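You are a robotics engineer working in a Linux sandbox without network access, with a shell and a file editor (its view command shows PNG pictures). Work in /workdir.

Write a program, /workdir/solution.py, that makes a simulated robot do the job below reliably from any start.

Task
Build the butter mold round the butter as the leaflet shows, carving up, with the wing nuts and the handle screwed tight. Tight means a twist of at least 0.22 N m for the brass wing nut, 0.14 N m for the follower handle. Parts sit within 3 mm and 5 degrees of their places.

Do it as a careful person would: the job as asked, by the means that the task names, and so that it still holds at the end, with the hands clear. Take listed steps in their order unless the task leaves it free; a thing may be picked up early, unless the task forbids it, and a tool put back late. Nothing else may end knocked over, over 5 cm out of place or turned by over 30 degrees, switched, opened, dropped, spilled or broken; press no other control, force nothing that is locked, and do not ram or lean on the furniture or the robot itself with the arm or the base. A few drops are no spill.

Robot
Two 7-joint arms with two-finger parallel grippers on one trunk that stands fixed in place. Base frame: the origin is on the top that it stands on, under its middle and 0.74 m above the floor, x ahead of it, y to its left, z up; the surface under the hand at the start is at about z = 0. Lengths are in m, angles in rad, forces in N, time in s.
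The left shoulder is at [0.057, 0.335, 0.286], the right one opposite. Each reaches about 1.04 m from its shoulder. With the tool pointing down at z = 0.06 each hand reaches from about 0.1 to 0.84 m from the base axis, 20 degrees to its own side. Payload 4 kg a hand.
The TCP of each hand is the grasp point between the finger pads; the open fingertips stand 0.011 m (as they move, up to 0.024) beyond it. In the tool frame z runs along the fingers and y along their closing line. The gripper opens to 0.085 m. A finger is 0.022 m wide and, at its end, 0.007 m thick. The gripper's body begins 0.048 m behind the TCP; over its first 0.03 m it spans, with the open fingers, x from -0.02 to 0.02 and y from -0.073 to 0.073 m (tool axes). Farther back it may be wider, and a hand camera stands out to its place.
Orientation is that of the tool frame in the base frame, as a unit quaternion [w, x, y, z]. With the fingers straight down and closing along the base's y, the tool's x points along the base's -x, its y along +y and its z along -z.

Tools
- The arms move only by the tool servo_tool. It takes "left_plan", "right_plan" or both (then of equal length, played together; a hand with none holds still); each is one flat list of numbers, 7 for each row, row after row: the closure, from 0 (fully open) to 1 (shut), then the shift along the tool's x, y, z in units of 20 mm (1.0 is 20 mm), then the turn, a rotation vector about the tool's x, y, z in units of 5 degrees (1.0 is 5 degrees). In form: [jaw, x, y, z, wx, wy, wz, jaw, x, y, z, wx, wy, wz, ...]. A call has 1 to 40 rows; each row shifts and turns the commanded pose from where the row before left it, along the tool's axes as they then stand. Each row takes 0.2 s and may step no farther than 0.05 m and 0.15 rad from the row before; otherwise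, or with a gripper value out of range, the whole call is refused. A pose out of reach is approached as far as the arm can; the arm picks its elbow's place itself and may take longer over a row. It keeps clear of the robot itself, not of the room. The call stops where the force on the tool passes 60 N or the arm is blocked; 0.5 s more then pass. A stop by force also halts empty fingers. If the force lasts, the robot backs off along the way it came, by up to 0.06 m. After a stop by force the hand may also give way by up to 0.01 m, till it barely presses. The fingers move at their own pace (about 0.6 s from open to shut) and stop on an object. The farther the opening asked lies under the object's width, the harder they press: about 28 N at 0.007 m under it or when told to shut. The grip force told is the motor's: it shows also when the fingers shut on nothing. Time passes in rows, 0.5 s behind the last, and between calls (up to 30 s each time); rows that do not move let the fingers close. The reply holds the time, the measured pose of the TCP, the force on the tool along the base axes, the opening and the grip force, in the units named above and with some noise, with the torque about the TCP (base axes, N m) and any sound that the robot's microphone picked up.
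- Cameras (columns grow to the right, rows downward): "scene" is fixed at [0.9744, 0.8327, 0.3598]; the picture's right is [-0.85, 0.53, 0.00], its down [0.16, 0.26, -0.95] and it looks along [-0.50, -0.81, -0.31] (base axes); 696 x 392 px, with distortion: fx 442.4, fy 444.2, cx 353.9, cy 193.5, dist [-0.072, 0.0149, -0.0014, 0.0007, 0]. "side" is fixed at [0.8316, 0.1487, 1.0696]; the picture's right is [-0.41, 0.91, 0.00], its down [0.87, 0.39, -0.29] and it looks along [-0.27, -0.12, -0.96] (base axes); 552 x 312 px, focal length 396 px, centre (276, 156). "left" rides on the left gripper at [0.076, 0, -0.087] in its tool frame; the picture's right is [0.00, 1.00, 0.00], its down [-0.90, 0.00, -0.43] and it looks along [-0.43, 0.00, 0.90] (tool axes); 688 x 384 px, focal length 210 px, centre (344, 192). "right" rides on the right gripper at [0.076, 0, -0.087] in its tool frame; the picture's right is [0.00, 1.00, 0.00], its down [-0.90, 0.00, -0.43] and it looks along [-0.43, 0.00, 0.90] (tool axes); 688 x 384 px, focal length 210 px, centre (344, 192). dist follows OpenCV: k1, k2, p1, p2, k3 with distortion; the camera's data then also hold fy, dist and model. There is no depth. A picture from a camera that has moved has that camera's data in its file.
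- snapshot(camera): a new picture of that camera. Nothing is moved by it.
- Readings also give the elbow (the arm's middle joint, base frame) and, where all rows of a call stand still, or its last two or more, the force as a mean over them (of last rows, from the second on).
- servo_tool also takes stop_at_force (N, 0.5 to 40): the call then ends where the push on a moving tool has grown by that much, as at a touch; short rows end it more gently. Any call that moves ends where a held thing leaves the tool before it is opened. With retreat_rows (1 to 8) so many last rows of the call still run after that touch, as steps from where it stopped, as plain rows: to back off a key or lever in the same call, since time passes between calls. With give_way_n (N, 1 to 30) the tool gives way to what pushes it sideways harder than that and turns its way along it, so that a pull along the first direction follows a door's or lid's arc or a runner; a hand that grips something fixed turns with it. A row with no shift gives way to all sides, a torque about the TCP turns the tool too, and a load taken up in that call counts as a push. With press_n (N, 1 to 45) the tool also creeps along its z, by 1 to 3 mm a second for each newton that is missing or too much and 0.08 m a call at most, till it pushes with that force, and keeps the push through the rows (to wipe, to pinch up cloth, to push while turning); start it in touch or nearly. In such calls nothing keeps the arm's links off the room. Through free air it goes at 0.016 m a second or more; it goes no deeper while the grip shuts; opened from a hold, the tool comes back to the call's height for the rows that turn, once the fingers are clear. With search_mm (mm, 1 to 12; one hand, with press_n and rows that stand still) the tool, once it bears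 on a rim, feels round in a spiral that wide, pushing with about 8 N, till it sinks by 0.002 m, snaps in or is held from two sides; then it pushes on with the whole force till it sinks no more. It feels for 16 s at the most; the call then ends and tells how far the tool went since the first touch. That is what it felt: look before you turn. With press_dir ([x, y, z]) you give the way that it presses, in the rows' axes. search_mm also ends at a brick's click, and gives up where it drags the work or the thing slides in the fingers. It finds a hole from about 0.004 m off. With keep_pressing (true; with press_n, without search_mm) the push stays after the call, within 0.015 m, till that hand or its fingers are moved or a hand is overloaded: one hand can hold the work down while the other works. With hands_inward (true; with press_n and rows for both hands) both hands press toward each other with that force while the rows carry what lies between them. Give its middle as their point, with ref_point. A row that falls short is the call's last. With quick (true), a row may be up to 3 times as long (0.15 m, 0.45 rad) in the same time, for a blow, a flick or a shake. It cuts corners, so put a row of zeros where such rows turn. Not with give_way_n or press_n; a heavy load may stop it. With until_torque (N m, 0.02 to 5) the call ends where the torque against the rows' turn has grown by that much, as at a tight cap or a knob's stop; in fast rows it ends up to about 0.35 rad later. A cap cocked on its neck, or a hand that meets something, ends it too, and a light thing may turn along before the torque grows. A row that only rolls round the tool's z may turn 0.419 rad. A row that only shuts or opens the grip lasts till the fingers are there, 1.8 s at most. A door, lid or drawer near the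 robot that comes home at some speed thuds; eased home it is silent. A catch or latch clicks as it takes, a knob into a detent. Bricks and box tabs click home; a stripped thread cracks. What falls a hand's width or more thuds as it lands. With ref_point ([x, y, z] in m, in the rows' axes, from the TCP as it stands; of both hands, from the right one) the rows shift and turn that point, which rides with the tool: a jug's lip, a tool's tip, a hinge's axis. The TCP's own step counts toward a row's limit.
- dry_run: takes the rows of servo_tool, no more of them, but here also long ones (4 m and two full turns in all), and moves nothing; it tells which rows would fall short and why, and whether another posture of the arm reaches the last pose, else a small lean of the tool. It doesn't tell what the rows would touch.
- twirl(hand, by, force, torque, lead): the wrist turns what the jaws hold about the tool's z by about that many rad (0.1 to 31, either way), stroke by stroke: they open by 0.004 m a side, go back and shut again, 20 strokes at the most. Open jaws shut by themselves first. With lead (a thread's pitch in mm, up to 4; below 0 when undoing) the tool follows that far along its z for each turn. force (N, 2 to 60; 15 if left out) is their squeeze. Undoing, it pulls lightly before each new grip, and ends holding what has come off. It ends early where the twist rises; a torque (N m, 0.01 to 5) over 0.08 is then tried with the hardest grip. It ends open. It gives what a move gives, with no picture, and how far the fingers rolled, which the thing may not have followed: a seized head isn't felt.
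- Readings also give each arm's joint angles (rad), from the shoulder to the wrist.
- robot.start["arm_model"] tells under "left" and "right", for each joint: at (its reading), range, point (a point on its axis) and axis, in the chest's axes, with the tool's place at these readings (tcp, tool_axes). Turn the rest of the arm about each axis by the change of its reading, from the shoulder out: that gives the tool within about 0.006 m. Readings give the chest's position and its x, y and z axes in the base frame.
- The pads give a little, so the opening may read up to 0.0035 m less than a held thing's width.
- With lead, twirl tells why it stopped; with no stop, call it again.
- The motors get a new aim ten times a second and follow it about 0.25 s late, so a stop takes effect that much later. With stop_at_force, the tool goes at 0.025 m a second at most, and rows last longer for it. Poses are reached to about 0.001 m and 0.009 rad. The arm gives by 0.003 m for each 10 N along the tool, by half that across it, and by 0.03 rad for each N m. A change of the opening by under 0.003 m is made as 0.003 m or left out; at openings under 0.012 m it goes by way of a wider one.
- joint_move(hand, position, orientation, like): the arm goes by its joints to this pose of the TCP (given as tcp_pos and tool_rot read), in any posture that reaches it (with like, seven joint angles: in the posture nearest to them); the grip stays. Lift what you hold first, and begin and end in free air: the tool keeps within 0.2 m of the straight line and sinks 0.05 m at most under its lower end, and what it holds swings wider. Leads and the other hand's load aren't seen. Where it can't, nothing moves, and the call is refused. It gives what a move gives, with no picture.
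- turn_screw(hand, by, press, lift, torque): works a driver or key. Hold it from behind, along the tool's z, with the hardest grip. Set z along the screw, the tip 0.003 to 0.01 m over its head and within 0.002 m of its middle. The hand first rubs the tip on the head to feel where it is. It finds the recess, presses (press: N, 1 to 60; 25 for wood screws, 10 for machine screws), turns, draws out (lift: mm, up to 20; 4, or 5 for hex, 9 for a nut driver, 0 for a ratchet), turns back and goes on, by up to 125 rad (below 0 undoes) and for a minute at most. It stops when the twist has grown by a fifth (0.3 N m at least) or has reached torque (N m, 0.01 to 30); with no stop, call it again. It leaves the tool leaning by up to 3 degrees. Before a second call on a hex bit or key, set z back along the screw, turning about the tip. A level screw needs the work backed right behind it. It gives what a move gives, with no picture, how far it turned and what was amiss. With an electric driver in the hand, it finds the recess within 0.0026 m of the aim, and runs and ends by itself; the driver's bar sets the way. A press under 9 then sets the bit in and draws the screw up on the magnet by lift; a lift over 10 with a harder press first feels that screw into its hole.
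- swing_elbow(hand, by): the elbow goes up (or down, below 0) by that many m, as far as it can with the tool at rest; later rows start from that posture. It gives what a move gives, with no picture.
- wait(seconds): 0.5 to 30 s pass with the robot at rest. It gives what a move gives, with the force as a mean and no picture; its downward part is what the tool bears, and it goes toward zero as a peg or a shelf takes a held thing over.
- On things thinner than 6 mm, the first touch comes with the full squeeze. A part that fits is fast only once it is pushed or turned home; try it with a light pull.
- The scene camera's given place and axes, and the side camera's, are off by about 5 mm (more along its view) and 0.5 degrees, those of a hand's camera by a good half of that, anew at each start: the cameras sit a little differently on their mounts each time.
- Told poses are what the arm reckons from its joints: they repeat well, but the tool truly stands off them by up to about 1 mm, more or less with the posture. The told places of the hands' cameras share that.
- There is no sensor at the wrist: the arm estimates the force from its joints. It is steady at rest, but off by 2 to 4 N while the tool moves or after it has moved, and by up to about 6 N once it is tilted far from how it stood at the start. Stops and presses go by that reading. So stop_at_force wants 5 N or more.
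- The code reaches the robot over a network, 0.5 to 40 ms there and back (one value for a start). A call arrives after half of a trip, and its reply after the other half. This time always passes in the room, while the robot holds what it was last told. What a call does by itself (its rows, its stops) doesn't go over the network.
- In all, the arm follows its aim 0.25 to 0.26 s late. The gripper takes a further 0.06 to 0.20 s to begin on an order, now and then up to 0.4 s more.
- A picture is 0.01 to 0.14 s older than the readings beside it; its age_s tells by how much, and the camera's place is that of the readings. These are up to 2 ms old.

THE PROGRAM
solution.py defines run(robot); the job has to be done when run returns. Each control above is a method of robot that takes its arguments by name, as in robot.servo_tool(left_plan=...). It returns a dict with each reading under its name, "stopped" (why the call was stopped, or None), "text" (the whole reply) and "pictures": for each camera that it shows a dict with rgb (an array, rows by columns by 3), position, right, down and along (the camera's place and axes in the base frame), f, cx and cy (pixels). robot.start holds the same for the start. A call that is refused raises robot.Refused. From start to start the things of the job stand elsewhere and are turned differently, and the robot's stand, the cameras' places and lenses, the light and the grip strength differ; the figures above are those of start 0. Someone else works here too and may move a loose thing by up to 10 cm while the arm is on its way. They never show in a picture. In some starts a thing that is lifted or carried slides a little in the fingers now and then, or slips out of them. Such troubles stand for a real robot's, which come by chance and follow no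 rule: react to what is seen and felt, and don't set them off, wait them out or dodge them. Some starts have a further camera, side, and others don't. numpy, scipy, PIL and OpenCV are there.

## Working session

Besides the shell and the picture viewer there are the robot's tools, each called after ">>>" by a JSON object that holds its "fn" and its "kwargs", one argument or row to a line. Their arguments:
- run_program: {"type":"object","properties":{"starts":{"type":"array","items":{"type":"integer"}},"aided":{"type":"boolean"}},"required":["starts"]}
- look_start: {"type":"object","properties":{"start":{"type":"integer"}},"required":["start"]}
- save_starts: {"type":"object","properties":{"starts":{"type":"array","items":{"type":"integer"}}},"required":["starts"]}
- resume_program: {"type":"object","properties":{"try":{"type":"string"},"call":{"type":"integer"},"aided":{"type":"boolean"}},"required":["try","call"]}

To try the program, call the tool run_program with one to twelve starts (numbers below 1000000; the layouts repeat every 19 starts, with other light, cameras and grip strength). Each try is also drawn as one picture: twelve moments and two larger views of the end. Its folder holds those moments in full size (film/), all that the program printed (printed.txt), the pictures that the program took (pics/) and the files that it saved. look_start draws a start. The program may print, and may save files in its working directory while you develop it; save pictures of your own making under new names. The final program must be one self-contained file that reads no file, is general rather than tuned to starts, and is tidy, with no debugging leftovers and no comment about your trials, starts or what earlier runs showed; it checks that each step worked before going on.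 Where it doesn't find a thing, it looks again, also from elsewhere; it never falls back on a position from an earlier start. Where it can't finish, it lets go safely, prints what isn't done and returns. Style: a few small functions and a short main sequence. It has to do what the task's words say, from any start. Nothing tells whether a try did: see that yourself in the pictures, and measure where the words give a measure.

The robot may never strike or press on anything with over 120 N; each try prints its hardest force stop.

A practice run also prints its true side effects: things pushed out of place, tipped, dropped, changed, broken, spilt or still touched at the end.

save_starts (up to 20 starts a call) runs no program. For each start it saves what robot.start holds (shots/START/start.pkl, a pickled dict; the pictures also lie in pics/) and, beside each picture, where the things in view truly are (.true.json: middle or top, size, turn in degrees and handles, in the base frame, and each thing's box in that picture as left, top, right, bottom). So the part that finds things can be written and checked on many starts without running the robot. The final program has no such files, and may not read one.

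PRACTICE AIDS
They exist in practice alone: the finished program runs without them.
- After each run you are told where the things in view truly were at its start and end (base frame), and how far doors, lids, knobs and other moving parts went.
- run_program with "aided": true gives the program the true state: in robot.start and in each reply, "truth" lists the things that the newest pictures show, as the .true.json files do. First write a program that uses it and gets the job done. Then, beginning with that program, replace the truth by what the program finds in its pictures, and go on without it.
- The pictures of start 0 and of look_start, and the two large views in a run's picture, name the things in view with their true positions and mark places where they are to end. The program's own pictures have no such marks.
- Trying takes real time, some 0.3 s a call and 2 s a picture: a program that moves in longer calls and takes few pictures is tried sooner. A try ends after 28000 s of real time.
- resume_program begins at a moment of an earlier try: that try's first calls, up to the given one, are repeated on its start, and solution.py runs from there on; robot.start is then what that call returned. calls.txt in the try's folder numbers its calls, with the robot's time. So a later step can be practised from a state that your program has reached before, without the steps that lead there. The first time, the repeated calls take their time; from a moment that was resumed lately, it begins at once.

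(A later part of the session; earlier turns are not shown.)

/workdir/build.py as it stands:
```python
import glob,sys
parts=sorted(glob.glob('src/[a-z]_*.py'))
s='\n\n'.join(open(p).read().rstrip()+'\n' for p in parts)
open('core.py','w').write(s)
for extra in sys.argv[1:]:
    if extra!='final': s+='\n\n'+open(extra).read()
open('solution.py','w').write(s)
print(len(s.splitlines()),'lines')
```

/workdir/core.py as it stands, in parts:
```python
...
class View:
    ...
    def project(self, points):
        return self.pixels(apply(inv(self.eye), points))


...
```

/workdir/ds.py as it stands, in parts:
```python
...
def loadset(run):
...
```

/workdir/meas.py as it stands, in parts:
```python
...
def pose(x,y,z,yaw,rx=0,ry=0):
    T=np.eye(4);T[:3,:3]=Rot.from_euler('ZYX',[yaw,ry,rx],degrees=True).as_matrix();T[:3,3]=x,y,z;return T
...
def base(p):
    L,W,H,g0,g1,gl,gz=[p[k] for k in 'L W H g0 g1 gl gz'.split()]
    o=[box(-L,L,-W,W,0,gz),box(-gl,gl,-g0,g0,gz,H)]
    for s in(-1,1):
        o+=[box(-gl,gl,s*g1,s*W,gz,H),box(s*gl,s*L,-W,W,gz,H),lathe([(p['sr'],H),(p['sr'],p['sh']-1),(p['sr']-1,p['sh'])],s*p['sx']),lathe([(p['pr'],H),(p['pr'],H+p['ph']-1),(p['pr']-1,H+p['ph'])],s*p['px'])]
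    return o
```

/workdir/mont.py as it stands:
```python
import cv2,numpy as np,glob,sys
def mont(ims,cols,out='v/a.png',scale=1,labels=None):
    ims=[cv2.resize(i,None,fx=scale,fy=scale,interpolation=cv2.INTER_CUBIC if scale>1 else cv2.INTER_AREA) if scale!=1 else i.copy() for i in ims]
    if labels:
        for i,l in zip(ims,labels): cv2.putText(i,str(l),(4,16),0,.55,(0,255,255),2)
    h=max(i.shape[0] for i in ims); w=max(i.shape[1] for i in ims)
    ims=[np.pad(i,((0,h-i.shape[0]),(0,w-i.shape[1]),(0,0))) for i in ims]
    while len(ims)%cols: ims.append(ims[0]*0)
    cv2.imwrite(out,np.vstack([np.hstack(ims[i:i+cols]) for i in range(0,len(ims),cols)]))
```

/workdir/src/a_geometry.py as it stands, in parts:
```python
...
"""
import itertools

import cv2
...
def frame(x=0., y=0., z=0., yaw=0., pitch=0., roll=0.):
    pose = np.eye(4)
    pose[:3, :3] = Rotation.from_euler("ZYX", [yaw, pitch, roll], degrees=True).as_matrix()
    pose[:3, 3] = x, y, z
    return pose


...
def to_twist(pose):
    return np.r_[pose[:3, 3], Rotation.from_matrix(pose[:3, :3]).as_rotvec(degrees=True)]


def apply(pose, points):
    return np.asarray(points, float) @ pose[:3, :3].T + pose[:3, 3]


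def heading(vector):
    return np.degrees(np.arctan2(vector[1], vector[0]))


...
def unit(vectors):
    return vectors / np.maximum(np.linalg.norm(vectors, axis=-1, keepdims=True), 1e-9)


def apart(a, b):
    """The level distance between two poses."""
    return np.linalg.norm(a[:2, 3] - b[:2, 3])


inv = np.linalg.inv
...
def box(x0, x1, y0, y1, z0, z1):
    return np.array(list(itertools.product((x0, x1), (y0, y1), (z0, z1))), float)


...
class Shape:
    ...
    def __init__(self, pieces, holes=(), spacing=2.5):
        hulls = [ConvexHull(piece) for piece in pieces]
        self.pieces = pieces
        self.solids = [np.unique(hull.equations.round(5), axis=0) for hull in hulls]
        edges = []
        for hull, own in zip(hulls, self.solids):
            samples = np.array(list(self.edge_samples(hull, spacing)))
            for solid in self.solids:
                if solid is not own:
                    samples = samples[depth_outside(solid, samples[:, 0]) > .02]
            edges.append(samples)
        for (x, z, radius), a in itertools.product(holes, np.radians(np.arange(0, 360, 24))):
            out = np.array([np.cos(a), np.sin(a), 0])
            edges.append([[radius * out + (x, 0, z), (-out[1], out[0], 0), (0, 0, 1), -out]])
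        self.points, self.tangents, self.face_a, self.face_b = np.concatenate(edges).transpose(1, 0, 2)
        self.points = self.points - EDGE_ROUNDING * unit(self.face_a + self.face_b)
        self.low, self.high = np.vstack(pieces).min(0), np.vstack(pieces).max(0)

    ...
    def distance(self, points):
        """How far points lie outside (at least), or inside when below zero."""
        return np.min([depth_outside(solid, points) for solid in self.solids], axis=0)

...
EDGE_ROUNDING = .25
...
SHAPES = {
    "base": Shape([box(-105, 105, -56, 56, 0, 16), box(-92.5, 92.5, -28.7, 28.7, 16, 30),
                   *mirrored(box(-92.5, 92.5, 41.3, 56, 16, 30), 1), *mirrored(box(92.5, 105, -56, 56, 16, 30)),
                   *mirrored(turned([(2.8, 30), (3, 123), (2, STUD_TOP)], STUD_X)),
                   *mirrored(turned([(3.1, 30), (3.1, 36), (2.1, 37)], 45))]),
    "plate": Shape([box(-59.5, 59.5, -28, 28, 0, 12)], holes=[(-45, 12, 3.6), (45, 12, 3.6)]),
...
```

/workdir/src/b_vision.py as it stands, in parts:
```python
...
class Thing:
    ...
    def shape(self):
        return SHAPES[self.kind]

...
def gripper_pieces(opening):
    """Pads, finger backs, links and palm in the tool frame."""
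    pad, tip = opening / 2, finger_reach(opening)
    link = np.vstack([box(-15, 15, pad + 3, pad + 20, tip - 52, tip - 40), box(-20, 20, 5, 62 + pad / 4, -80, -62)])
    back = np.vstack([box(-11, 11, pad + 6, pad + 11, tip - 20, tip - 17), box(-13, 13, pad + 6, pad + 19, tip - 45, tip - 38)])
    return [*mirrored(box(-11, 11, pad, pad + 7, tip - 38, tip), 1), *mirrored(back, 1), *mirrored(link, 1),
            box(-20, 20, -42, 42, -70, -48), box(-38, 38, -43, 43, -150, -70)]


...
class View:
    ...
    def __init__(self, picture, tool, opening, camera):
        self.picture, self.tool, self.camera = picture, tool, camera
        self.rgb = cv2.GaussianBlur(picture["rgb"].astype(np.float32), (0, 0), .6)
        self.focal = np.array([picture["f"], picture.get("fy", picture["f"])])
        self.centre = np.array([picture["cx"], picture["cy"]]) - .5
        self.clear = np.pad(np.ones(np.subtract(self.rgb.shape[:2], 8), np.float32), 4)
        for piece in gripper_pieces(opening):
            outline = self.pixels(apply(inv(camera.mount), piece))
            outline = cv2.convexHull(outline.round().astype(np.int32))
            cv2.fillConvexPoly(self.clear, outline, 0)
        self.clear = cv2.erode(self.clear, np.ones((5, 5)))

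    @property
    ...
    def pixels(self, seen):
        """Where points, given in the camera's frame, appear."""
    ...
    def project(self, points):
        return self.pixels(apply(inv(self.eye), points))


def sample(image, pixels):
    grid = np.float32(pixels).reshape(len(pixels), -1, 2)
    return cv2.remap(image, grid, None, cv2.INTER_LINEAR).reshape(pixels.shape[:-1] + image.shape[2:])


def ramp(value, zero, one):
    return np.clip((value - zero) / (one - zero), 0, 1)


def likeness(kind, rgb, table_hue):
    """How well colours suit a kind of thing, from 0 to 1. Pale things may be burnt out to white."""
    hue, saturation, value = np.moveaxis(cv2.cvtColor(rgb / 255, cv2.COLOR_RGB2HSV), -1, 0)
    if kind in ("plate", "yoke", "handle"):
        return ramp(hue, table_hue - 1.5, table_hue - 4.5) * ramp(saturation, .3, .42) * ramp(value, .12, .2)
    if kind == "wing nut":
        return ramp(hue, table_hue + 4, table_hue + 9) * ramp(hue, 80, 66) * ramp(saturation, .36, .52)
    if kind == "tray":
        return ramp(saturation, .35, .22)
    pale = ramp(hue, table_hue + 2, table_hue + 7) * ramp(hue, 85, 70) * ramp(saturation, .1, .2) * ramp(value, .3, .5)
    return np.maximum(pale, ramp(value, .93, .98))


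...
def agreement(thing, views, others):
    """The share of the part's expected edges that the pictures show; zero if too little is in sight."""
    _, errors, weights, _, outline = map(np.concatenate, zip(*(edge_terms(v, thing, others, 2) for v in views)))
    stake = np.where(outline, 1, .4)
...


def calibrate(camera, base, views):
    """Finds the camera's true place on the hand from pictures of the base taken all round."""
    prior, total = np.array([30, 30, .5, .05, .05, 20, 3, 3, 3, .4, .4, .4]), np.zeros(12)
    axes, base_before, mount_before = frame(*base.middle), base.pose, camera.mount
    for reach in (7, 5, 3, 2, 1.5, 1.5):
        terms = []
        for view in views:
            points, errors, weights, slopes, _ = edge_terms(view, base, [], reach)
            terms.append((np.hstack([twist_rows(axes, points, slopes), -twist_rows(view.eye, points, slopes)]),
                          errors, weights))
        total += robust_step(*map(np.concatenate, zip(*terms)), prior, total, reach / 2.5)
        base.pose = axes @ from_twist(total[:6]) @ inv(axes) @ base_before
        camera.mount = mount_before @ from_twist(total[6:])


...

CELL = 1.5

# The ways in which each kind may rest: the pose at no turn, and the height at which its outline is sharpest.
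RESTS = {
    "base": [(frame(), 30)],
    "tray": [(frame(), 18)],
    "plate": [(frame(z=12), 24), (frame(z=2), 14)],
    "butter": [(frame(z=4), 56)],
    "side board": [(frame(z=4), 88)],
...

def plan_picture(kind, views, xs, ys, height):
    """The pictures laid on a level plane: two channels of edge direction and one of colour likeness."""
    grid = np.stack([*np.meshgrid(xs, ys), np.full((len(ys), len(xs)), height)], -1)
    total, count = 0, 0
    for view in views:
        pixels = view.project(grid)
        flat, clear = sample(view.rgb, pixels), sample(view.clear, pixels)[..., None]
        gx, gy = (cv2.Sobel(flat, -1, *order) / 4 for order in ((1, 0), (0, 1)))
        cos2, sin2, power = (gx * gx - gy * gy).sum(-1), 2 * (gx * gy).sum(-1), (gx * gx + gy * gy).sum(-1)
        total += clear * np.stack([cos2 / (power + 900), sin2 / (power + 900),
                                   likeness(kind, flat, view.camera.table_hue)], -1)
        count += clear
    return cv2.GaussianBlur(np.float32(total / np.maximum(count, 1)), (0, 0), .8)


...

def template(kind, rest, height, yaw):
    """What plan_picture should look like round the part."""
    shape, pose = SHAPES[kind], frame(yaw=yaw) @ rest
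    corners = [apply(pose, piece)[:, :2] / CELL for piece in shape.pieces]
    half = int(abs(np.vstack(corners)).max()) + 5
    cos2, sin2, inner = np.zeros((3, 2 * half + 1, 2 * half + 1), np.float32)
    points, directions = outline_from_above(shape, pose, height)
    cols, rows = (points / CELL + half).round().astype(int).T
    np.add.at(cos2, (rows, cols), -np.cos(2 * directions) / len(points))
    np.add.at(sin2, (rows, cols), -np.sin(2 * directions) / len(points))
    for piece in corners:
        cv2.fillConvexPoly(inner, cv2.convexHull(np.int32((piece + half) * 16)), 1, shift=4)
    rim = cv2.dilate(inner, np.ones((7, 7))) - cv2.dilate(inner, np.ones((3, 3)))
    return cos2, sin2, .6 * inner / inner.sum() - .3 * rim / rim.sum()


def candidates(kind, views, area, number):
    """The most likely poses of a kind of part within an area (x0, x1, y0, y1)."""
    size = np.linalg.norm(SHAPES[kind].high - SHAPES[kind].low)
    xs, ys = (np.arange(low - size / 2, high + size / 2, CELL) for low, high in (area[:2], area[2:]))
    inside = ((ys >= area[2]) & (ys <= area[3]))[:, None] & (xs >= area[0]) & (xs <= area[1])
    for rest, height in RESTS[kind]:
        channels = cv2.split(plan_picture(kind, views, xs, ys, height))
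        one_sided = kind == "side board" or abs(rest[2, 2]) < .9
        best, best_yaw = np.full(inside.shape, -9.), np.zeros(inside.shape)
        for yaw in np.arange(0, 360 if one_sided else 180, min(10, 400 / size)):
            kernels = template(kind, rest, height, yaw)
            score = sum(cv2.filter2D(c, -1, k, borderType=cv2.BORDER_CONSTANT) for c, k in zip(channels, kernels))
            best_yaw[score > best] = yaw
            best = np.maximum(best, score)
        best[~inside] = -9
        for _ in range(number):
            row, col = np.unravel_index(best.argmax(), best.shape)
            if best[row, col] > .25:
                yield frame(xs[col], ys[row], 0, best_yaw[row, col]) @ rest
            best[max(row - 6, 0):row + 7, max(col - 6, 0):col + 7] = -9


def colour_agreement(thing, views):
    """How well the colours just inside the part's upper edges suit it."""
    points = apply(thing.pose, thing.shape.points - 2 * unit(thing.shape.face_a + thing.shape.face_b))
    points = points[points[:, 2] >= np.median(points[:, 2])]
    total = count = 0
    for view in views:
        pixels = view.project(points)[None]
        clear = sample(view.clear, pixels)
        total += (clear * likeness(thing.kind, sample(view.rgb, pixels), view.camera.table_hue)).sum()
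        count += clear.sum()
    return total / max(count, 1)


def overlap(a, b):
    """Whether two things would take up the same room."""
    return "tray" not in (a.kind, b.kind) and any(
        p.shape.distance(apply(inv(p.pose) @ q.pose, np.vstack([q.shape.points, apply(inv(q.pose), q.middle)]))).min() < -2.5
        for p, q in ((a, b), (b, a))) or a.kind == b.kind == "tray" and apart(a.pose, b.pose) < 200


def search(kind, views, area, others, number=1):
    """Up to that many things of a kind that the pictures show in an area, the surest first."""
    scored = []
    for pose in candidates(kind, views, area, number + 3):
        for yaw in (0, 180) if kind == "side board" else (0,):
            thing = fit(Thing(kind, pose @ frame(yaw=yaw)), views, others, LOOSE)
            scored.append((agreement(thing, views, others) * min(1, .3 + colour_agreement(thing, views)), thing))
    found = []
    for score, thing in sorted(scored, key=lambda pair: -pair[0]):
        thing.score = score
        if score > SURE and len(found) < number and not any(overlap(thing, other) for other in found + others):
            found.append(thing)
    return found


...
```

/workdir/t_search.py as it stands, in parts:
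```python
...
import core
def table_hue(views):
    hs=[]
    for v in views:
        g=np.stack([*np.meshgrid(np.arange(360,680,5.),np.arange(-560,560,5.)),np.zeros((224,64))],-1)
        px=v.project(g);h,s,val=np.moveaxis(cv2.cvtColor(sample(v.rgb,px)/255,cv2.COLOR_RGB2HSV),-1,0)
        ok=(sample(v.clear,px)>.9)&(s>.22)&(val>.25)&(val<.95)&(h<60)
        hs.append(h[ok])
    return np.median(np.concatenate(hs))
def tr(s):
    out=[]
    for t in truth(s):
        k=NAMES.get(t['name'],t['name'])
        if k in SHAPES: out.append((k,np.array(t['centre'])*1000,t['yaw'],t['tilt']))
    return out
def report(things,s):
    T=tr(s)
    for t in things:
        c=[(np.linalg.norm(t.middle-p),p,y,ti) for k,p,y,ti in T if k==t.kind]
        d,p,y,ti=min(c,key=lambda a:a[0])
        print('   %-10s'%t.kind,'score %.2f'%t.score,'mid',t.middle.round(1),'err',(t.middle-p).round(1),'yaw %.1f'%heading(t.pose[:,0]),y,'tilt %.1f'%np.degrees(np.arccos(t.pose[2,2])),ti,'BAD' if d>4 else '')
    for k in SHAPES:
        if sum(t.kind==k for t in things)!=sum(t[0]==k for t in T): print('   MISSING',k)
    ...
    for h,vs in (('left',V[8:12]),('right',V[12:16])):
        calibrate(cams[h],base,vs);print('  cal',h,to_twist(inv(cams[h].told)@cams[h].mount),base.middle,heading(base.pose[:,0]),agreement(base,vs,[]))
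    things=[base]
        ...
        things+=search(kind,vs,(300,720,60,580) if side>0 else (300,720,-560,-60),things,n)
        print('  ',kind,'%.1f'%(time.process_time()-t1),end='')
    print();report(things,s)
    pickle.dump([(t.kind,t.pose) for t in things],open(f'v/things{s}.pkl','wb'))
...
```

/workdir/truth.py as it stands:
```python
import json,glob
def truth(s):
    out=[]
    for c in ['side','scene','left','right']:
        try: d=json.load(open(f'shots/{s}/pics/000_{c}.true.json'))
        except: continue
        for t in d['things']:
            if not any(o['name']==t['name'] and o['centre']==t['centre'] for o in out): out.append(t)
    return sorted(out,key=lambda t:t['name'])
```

View /workdir/runs/007_start1/film.png

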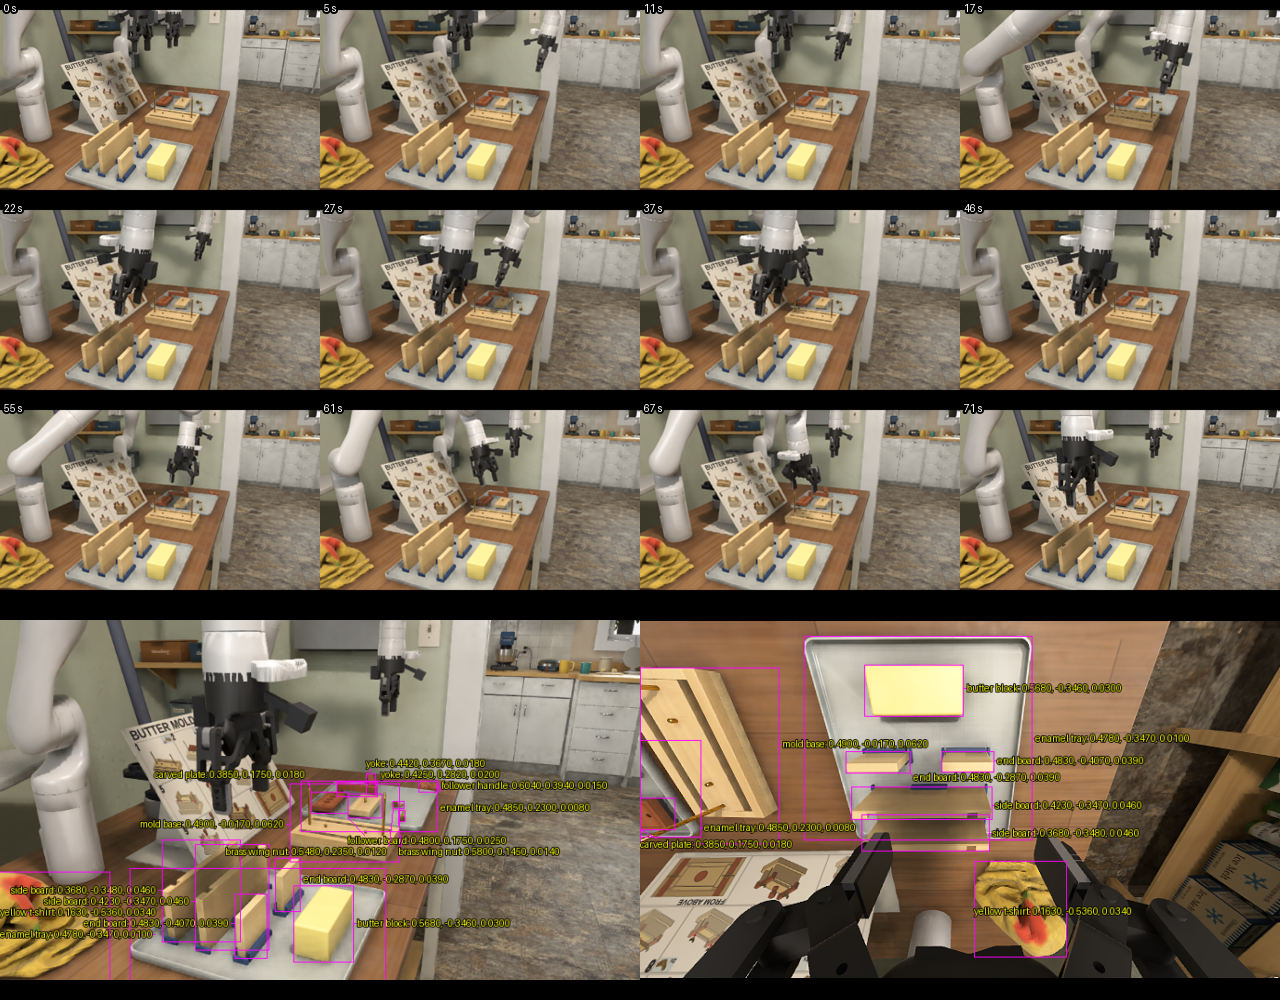

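```bash
cd /workdir; python - <<'E'
import re
p='src/b_vision.py';s=open(p).read()
s=s.replace('''CELL = 1.5

''','')
s=s.replace('''def template(kind, rest, height, yaw):''','''def template(kind, rest, height, yaw, cell):''').replace("/ CELL","/ cell")
s=s.replace('''    xs, ys = (np.arange(low - size / 2, high + size / 2, CELL)''','''    cell = 1.5 * (1 + size // 150)
    xs, ys = (np.arange(low - size / 2, high + size / 2, cell)''')
s=s.replace("min(10, 400 / size)):","min(10, 260 * cell / size)):").replace("template(kind, rest, height, yaw)\n","template(kind, rest, height, yaw, cell)\n")
a=s.index('def overlap');b=s.index('def search')
s=s[:a]+'''def overlap(a, b):
    """Whether two things would take up the same room."""
    if "tray" in (a.kind, b.kind):
        return a.kind == b.kind and apart(a.pose, b.pose) < 200
    return any((p.shape.distance(apply(inv(p.pose) @ q.pose, q.shape.core)) < -.5).mean() > .02 for p, q in ((a, b), (b, a)))


'''+s[b:]
s=s.replace('''    axes, base_before, mount_before = frame(*base.middle), base.pose, camera.mount
''','''    base.pose = frame(*base.pose[:2, 3], 0, heading(base.pose[:, 0]))
    axes, base_before, mount_before = frame(*base.middle), base.pose, camera.mount
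''')
open(p,'w').write(s)
p='src/a_geometry.py';s=open(p).read()
s=s.replace('''        self.points = self.points - EDGE_ROUNDING * unit(self.face_a + self.face_b)
''','''        self.core = self.points - 2.5 * unit(self.face_a + self.face_b)
        self.points = self.points - EDGE_ROUNDING * unit(self.face_a + self.face_b)
''')
open(p,'w').write(s)
p='src/b_vision.py';s=open(p).read()
s=s.replace("apply(thing.pose, thing.shape.points - 2 * unit(thing.shape.face_a + thing.shape.face_b))","apply(thing.pose, thing.shape.core)")
open(p,'w').write(s)
p='t_search.py';s=open(p).read()
s=s.replace("        print('   %-10s'","        if d>4 and t.kind!='tray' or t.score<.5: print('   %-10s'").replace("if d>4 else","if d>4 else")
open(p,'w').write(s)
E
python build.py; (python t_search.py 1 3 5 8 10 > v/o1.txt &  python t_search.py 4 6 9 2 > v/o2.txt; wait); cat v/o1.txt v/o2.txt | cut -c1-170
```

```text
479 lines
start 1 {'left': np.float32(27.3), 'right': np.float32(28.1)}
  base 0.787843290035824 [494.17 -15.96  64.44] 3.3031793479999996
  cal left [ 0.09 -0.52 -2.4   0.41 -0.03  0.14] [490.33 -17.45  61.75] -1.4377518341490048 0.9645152866418705
  cal right [-1.71  1.12  7.06  0.15  0.05  0.05] [490.57 -17.43  61.59] -1.4670698372572941 0.9402088056538728
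   tray 1.7   tray 1.7   side board 3.1   butter 2.1   end board 1.5   plate 3.4   follower 3.4   yoke 1.9   handle 2.6   wing nut 2.6
   MISSING end board
start 3 {'left': np.float32(30.1), 'right': np.float32(30.5)}
  base 0.4780538092212196 [479.06   6.27  63.72] 3.062879546000005
  cal left [-1.07  0.37 -3.14 -0.11 -0.01 -0.02] [478.67   4.05  62.07] 154.54610781895173 0.9569526580594301
  cal right [-0.04  1.46 -7.82 -0.04  0.09  0.18] [478.65   4.19  62.14] 154.88125186730352 0.9749740401814513
   tray 1.6   tray 1.4   side board 3.1   butter 1.9   end board 1.4   plate 3.5   follower 3.3   yoke 2.0   handle 2.6   wing nut 2.3
   base       score 0.48 mid [478.6   4.2  62.1] err [-0.4  0.2  0.1] yaw 154.9 155.0 tilt 0.0 0 
   side board score 0.74 mid [ 436.9 -308.8   43.5] err [-0.1 -4.8 -2.5] yaw 96.2 96.0 tilt 0.6 0 BAD
   MISSING end board
start 5 {'left': np.float32(26.4), 'right': np.float32(29.3)}
  base 0.6656458968378504 [465.76 -55.83  60.75] 2.8359566919999963
  cal left [ 0.43  3.    7.47 -0.06  0.24  0.06] [467.37 -61.18  62.57] 79.12719511780979 0.9509852207775368
  cal right [ 0.19  2.89 -3.44  0.16 -0.43  0.07] [466.65 -60.62  62.96] 78.96688488810727 0.9461417247622408
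   tray 1.8   tray 1.7   side board 2.9   butter 1.9   end board 1.5   plate 3.3   follower 3.6   yoke 1.8   handle 2.3   wing nut 2.2
   wing nut   score 0.50 mid [629.9 214.5  13.8] err [-0.1 -0.5 -0.2] yaw 89.5 90.0 tilt 0.2 0 
   wing nut   score 0.46 mid [629.7 144.7  14.4] err [-0.3 -0.3  0.4] yaw 90.0 90.0 tilt 0.3 0 
   MISSING end board
start 8 {'left': np.float32(26.0), 'right': np.float32(29.1)}
  base 0.9084493999382193 [506.05   0.85  63.65] 2.9510729100000077
  cal left [ 1.38  3.37  1.85 -0.11 -0.18 -0.22] [509.55  -0.09  62.35] 26.916746706194107 0.9450735000901758
  cal right [-0.72  1.66  0.64 -0.15 -0.09  0.  ] [509.73   0.44  62.36] 26.88742786718611 0.9576057754473216
   tray 1.5   tray 1.5   side board 3.0   butter 1.8   end board 1.4   plate 3.3   follower 3.9   yoke 2.2   handle 2.5   wing nut 2.2
   wing nut   score 0.30 mid [630.  194.9  13.7] err [ 0.  -0.1 -0.3] yaw 90.6 90.0 tilt 0.3 0 
   wing nut   score 0.20 mid [617.2 423.6  14.7] err [-13.8   5.6  -0.3] yaw -179.0 -45.0 tilt 179.6 0 BAD
   MISSING end board
start 10 {'left': np.float32(25.1), 'right': np.float32(26.1)}
  base 0.8499394136281447 [431.12 -38.97  61.46] 2.9492468189999954
  cal left [-0.76  1.85  4.21  0.29 -0.15 -0.01] [431.72 -38.    62.17] 28.420003807629286 0.9410859726524776
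  cal right [ 0.46  0.58  1.11 -0.03  0.11 -0.15] [431.4  -38.95  62.09] 28.206285959545287 0.9417070040726893
   tray 1.5   tray 1.6   side board 3.1   butter 2.1   end board 1.5   plate 3.4   follower 3.8   yoke 2.1   handle 2.7   wing nut 2.9
   MISSING end board
start 4 {'left': np.float32(27.3), 'right': np.float32(29.8)}
  base 0.6810430324335635 [427.31 -48.88  63.6 ] 3.367666593
  cal left [-1.01  2.1   2.23  0.22  0.16  0.05] [429.31 -48.86  62.  ] 151.66908782338328 0.9585083060978304
  cal right [ 3.45 -0.04  6.9   0.1   0.01 -0.06] [429.11 -48.65  62.28] 151.7799086376318 0.9798372463584716
   tray 1.6   tray 1.7   side board 3.2   butter 2.2   end board 1.6   plate 3.4   follower 3.4   yoke 1.9   handle 2.6   wing nut 2.5
start 6 {'left': np.float32(28.1), 'right': np.float32(28.8)}
  base 0.6530299317379126 [487.67 -10.9   66.33] 3.1794188140000017
  cal left [0.35 3.31 1.28 0.01 0.   0.28] [491.19 -11.44  62.39] 44.421114027560094 0.9496798295280916
  cal right [ 0.39  1.09  4.12 -0.11 -0.52  0.21] [491.13 -12.56  62.34] 44.36296101606318 0.912657902106762
   tray 1.4   tray 1.4   side board 3.2   butter 2.0   end board 1.4   plate 3.4   follower 3.3   yoke 2.1   handle 2.5   wing nut 2.2
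   MISSING end board
start 9 {'left': np.float32(28.8), 'right': np.float32(29.4)}
  base 0.7906962976690304 [497.12 -25.59  61.06] 3.1927648850000026
  cal left [-1.2   1.68 -1.99  0.   -0.02  0.18] [498.1  -28.04  60.78] 172.39310654552153 0.9578928830715706
  cal right [-1.9   4.99  4.46  0.22 -0.25 -0.12] [498.16 -28.81  62.24] 172.65134995728354 0.9321919118388402
   tray 1.6   tray 1.5   side board 3.1   butter 2.0   end board 1.5   plate 3.3   follower 3.5   yoke 1.8   handle 2.2   wing nut 2.3
   wing nut   score 0.49 mid [629.9 195.   13.1] err [-0.1  0.  -0.9] yaw 85.0 90.0 tilt 0.2 0 
   MISSING end board
start 2 {'left': np.float32(26.1), 'right': np.float32(26.8)}
  base 0.8743548078912311 [427.6  -69.25  58.57] 2.8668965079999964
  cal left [ 2.7   2.64 -1.81  0.14 -0.3  -0.2 ] [428.6  -68.33  61.82] 25.233968212423548 0.9094260027551517
  cal right [ 0.76 -0.41  2.53  0.06  0.1   0.15] [428.88 -68.65  61.76] 25.219979901229127 0.966583683526186
   tray 1.4   tray 1.4   side board 2.8   butter 1.7   end board 1.4   plate 3.4   follower 3.7   yoke 2.1   handle 2.4   wing nut 2.3
   wing nut   score 0.49 mid [543.  258.9  11.8] err [ 1.  -2.1 -0.2] yaw 79.2 77.0 tilt 90.2 90 
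   wing nut   score 0.47 mid [580.9 144.   12.8] err [ 0.9 -1.  -1.2] yaw 91.7 90.0 tilt 0.1 0 
   MISSING end board
```

```bash
cd /workdir; cat > t_crop.py <<'E'
import sys
from ds import *
from truth import truth
s=int(sys.argv[1]);p=np.array(list(map(float,sys.argv[2:5])))
V,cams=loadset(f'runs/007_start{s}')
ims=[]
for v in V[:4]:
    u=v.project(p[None])[0].astype(int);im=np.pad(v.picture['rgb'][...,::-1],((40,40),(40,40),(0,0)))[u[1]+10:u[1]+70,u[0]+10:u[0]+70]
    if im.size: ims.append(im)
mont(ims,4,scale=5)
for t in truth(s):
    if 'nut' in t['name']: print(t)
E
python t_crop.py 8 631 418 14; python - <<'E'
from truth import *
for s in range(19):
    print(s,[(t['name'][-6:],[int(c*1000) for c in t['centre']],t['tilt'],[int(c*1000) for c in t['foot_top_z']]) for t in truth(s) if 'nut' in t['name'] or 'handle' in t['name']])
E
```

```text
{'name': 'brass wing nut', 'centre': [0.63, 0.195, 0.014], 'size': [0.036, 0.016, 0.02], 'yaw': 90.0, 'tilt': 0, 'foot_top_z': [0.004, 0.024], 'box': [338, 189, 353, 196]}
{'name': 'brass wing nut', 'centre': [0.631, 0.418, 0.015], 'size': [0.036, 0.016, 0.02], 'yaw': -45.0, 'tilt': 0, 'foot_top_z': [0.005, 0.025], 'box': [429, 183, 440, 195]}
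0 [('ng nut', [630, 195, 14], 0, [4, 24]), ('ng nut', [636, 327, 12], 90, [4, 20]), ('handle', [499, 449, 15], 85, [-9, 39])]
1 [('ng nut', [580, 145, 14], 0, [4, 24]), ('ng nut', [548, 235, 12], 90, [4, 20]), ('handle', [604, 394, 15], 85, [-3, 34])]
2 [('ng nut', [580, 145, 14], 0, [4, 24]), ('ng nut', [542, 261, 12], 90, [4, 20]), ('handle', [400, 446, 15], 83, [-4, 34])]
3 [('ng nut', [630, 195, 14], 0, [4, 24]), ('ng nut', [629, 346, 12], 90, [4, 20]), ('handle', [533, 454, 15], 83, [-8, 39])]
4 [('ng nut', [580, 145, 14], 0, [4, 24]), ('ng nut', [548, 259, 11], 90, [-1, 24]), ('handle', [512, 338, 19], 85, [-5, 43])]
5 [('ng nut', [630, 145, 14], 0, [4, 24]), ('ng nut', [630, 215, 14], 0, [4, 24]), ('handle', [599, 271, 19], 85, [1, 38])]
6 [('ng nut', [646, 191, 14], 0, [4, 24]), ('ng nut', [597, 247, 12], 90, [4, 20]), ('handle', [639, 389, 19], 85, [1, 38])]
7 [('ng nut', [654, 156, 14], 0, [4, 24]), ('ng nut', [644, 249, 12], 90, [4, 20]), ('handle', [638, 201, 19], 85, [1, 38])]
8 [('ng nut', [630, 195, 14], 0, [4, 24]), ('ng nut', [631, 418, 15], 0, [5, 25]), ('handle', [594, 330, 19], 85, [1, 38])]
9 [('ng nut', [630, 195, 14], 0, [4, 24]), ('ng nut', [564, 435, 8], 90, [0, 16]), ('handle', [594, 281, 19], 85, [1, 38])]
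10 [('ng nut', [587, 144, 14], 0, [4, 24]), ('ng nut', [441, 280, 12], 90, [4, 20]), ('handle', [404, 394, 15], 85, [-3, 34])]
11 [('ng nut', [630, 95, 14], 0, [4, 24]), ('ng nut', [511, 347, 8], 90, [0, 16]), ('handle', [602, 185, 19], 85, [1, 38])]
12 [('ng nut', [630, 195, 14], 0, [4, 24]), ('ng nut', [506, 393, 12], 90, [4, 20]), ('handle', [624, 260, 19], 85, [1, 38])]
13 [('ng nut', [630, 195, 14], 0, [4, 24]), ('ng nut', [597, 276, 12], 90, [4, 20]), ('handle', [626, 456, 15], 85, [-9, 39])]
14 [('ng nut', [630, 245, 14], 0, [4, 24]), ('ng nut', [577, 382, 12], 90, [4, 20]), ('handle', [523, 410, 19], 85, [1, 38])]
15 [('ng nut', [580, 245, 14], 0, [4, 24]), ('ng nut', [582, 356, 12], 90, [4, 20]), ('handle', [514, 505, 15], 83, [-8, 39])]
16 [('ng nut', [630, 195, 14], 0, [4, 24]), ('ng nut', [606, 286, 12], 90, [4, 20]), ('handle', [645, 351, 19], 85, [1, 38])]
17 [('ng nut', [630, 145, 14], 0, [4, 24]), ('ng nut', [632, 399, 8], 90, [0, 16]), ('handle', [648, 296, 19], 85, [1, 38])]
18 [('ng nut', [580, 195, 14], 0, [4, 24]), ('ng nut', [375, 399, 12], 90, [4, 20]), ('handle', [438, 393, 19], 85, [1, 38])]
```

View /workdir/v/a.png

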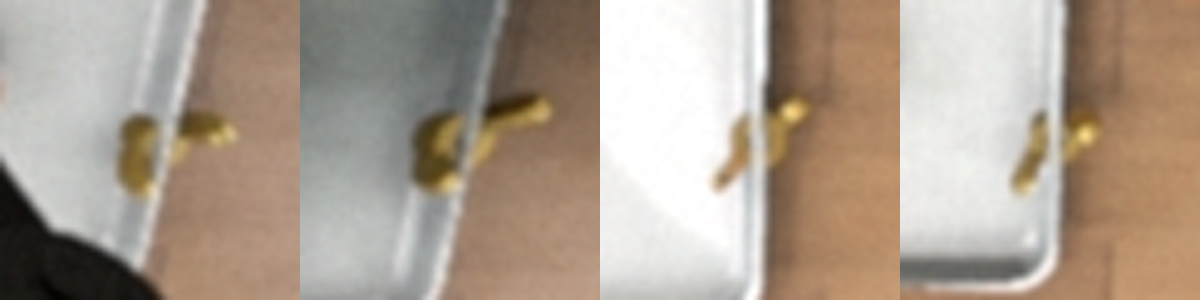

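```bash
cd /workdir; python - <<'E'
p='src/b_vision.py';s=open(p).read()
s=s.replace('''def plan_picture(kind, views, xs, ys, height):
    """The pictures laid on a level plane: two channels of edge direction and one of colour likeness."""''','''def plan_picture(kind, views, xs, ys, height, known):
    """The pictures, less the known things, on a level plane: two channels of edge direction and one of colour."""''')
s=s.replace('''        flat, clear = sample(view.rgb, pixels), sample(view.clear, pixels)[..., None]
''','''        flat, clear = sample(view.rgb, pixels), sample(view.clear * view.free_of(known), pixels)[..., None]
''')
s=s.replace("def candidates(kind, views, area, number):","def candidates(kind, views, area, known, number):").replace("xs, ys, height))","xs, ys, height, known))").replace("candidates(kind, views, area, number + 3)","candidates(kind, views, area, others, number + 3)")
s=s.replace('''        self.clear = np.pad(np.ones(np.subtract(self.rgb.shape[:2], 8), np.float32), 4)
        for piece in gripper_pieces(opening):
            outline = self.pixels(apply(inv(camera.mount), piece))
            outline = cv2.convexHull(outline.round().astype(np.int32))
            cv2.fillConvexPoly(self.clear, outline, 0)
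        self.clear = cv2.erode(self.clear, np.ones((5, 5)))
''','''        self.clear = self.mask(apply(tool, piece) for piece in gripper_pieces(opening))
        self.clear[:6] = self.clear[-6:] = self.clear[:, :6] = self.clear[:, -6:] = 0
''')
s=s.replace('''        return self.pixels(apply(inv(self.eye), points))
''','''        return self.pixels(apply(inv(self.eye), points))

    def mask(self, pieces):
        """Zero where convex pieces cover the picture, one elsewhere."""
        free = np.ones(self.rgb.shape[:2], np.float32)
        for piece in pieces:
            cv2.fillConvexPoly(free, cv2.convexHull(self.project(piece).round().astype(np.int32)), 0)
        return cv2.erode(free, np.ones((5, 5)))

    def free_of(self, things):
        return self.mask(apply(t.pose, piece) for t in things if t.kind != "tray" for piece in t.shape.pieces)
''')
s=s.replace("3, 3, 3, .4, .4, .4]","3, 3, 6, .4, .4, .4]")
s=s.replace("box(-20, 20, -42, 42, -70, -48), box(-38, 38, -43, 43, -150, -70)]","box(-17, 17, -42, 42, -70, -48), box(-30, 30, -43, 43, -150, -70)]")
s=s.replace('''def template(kind, rest, height, yaw, cell):
    """What plan_picture should look like round the part."""
    shape, pose = SHAPES[kind], frame(yaw=yaw) @ rest
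''','''@functools.cache
def template(kind, way, yaw, cell):
    """What plan_picture should look like round the part when it rests in that way."""
    rest, height = RESTS[kind][way]
    shape, pose = SHAPES[kind], frame(yaw=yaw) @ rest
''')
s=s.replace("    for rest, height in RESTS[kind]:\n","    for way, (rest, height) in enumerate(RESTS[kind]):\n").replace("template(kind, rest, height, yaw, cell)\n","template(kind, way, yaw, cell)\n")
s=s.replace('''def likeness(kind''','''def table_hue(views):
    """The table top's hue, against which the woods and the brass are told apart."""
    top = np.stack(np.meshgrid(np.arange(360, 680, 5.), np.arange(-560, 560, 5.), [0.]), -1)[:, :, 0]
    colours = np.vstack([sample(v.rgb, v.project(top))[sample(v.clear, v.project(top)) > .9] for v in views])
    hue, saturation, value = cv2.cvtColor(colours[None] / 255, cv2.COLOR_RGB2HSV)[0].T
    return np.median(hue[(saturation > .22) & (value > .25) & (value < .95) & (hue < 60)])


def likeness(kind''')
open(p,'w').write(s)
p='src/a_geometry.py';s=open(p).read()
s=s.replace("import itertools\n","import functools\nimport itertools\n")
open(p,'w').write(s)
p='t_search.py';s=open(p).read()
a=s.index('def table_hue');b=s.index('def tr(s)');s=s[:a]+s[b:]
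s=s.replace("print('  cal',h,to_twist(inv(cams[h].told)@cams[h].mount),","print('  cal',h,to_twist(cams[h].told),to_twist(cams[h].mount),").replace(",base.middle,heading(base.pose[:,0]),agreement(base,vs,[]))",")")
s=s.replace("        print('  ',kind,'%.1f'%(time.process_time()-t1),end='')\n","").replace("print();report","print(time.process_time()-t0);report")
open(p,'w').write(s)
E
python build.py; (python t_search.py 1 3 5 8 10 > v/o1.txt &  python t_search.py 4 6 9 2 > v/o2.txt; wait); cat v/o1.txt v/o2.txt | grep -v '^  base' | cut -c1-170
```

```text
496 lines
start 1 {'left': np.float32(27.3), 'right': np.float32(28.1)}
  cal left [ 76.57   0.58 -86.62 -20.1  -20.04  88.32] [ 78.07   0.67 -88.58 -19.78 -19.72  88.52]
  cal right [ 76.86   0.4  -87.62 -19.96 -20.08  88.36] [ 72.84  -1.31 -81.66 -19.89 -19.92  88.41]
27.124386821999998
start 3 {'left': np.float32(30.1), 'right': np.float32(30.5)}
  cal left [ 76.12   0.39 -86.92 -19.95 -19.98  88.3 ] [ 77.14  -0.69 -89.93 -20.03 -20.07  88.27]
  cal right [ 76.25   0.18 -87.02 -19.91 -19.89  88.34] [ 78.24   0.12 -94.79 -20.05 -19.82  88.49]
27.358860437
   base       score 0.48 mid [478.7   4.2  62.2] err [-0.3  0.2  0.2] yaw 154.9 155.0 tilt 0.0 0 
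   side board score 0.74 mid [ 436.9 -308.7   43.6] err [-0.1 -4.7 -2.4] yaw 96.2 96.0 tilt 0.7 0 BAD
start 5 {'left': np.float32(26.4), 'right': np.float32(29.3)}
  cal left [ 76.96   0.14 -86.47 -19.88 -19.94  88.48] [ 71.05   0.56 -80.96 -20.13 -19.8   88.47]
  cal right [ 76.58  -0.14 -87.77 -19.93 -19.83  88.42] [ 75.45   0.07 -92.13 -19.49 -20.04  88.61]
26.710952303
   wing nut   score 0.49 mid [629.9 214.5  13.8] err [-0.1 -0.5 -0.2] yaw 89.6 90.0 tilt 0.2 0 
   wing nut   score 0.46 mid [629.7 144.7  14.4] err [-0.3 -0.3  0.4] yaw 90.0 90.0 tilt 0.3 0 
start 8 {'left': np.float32(26.0), 'right': np.float32(29.1)}
  cal left [ 76.08  -0.41 -86.66 -20.05 -19.83  88.44] [ 72.24   0.95 -86.42 -19.95 -20.08  88.24]
  cal right [ 76.05  -0.15 -87.66 -19.95 -19.91  88.38] [ 74.27  -0.88 -87.8  -20.   -20.09  88.38]
28.649446348000012
   wing nut   score 0.30 mid [630.1 195.   13.6] err [ 0.1 -0.  -0.4] yaw 90.9 90.0 tilt 0.4 0 
   wing nut   score 0.21 mid [618.1 424.7  13.4] err [-12.9   6.7  -1.6] yaw 174.1 -45.0 tilt 179.9 0 BAD
start 10 {'left': np.float32(25.1), 'right': np.float32(26.1)}
  cal left [ 76.86   0.31 -86.43 -20.   -19.96  88.35] [ 73.4   -0.47 -83.37 -19.66 -19.85  88.4 ]
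  cal right [ 76.7    0.11 -87.32 -19.98 -19.93  88.37] [ 75.7    0.58 -86.57 -20.05 -19.9   88.2 ]
29.798009797999995
start 4 {'left': np.float32(27.3), 'right': np.float32(29.8)}
  cal left [ 76.1   -0.65 -86.8  -19.88 -20.02  88.26] [ 73.24  -1.65 -85.68 -19.84 -19.71  88.3 ]
  cal right [ 76.24  -0.16 -87.59 -19.88 -20.07  88.27] [ 73.32   3.34 -81.29 -19.8  -20.01  88.24]
27.505807339
start 6 {'left': np.float32(28.1), 'right': np.float32(28.8)}
  cal left [ 76.04   0.33 -86.45 -20.02 -19.84  88.39] [ 72.5    0.66 -86.71 -20.08 -19.78  88.66]
  cal right [ 76.34   0.11 -87.59 -19.97 -19.88  88.39] [ 73.6    0.5  -84.32 -19.7  -20.34  88.69]
27.582641236999997
start 9 {'left': np.float32(28.8), 'right': np.float32(29.4)}
  cal left [ 76.67   0.19 -86.54 -19.76 -20.05  88.49] [ 75.99  -1.02 -89.09 -19.79 -20.04  88.67]
  cal right [ 76.81   0.2  -87.33 -19.74 -20.04  88.46] [ 70.45  -1.73 -85.37 -19.36 -20.08  88.41]
26.661202320000008
start 2 {'left': np.float32(26.1), 'right': np.float32(26.8)}
  cal left [ 76.38  -0.41 -86.61 -19.93 -20.08  88.32] [ 74.77   2.31 -89.4  -19.54 -20.23  88.22]
  cal right [ 76.54  -0.17 -87.56 -19.94 -20.17  88.37] [ 75.81   0.57 -85.08 -20.   -20.02  88.5 ]
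28.286759583999995
   wing nut   score 0.49 mid [543.  258.9  11.9] err [ 1.  -2.1 -0.1] yaw 79.2 77.0 tilt 90.2 90 
   wing nut   score 0.47 mid [580.9 144.   12.8] err [ 0.9 -1.  -1.2] yaw 91.8 90.0 tilt 0.1 0 
```

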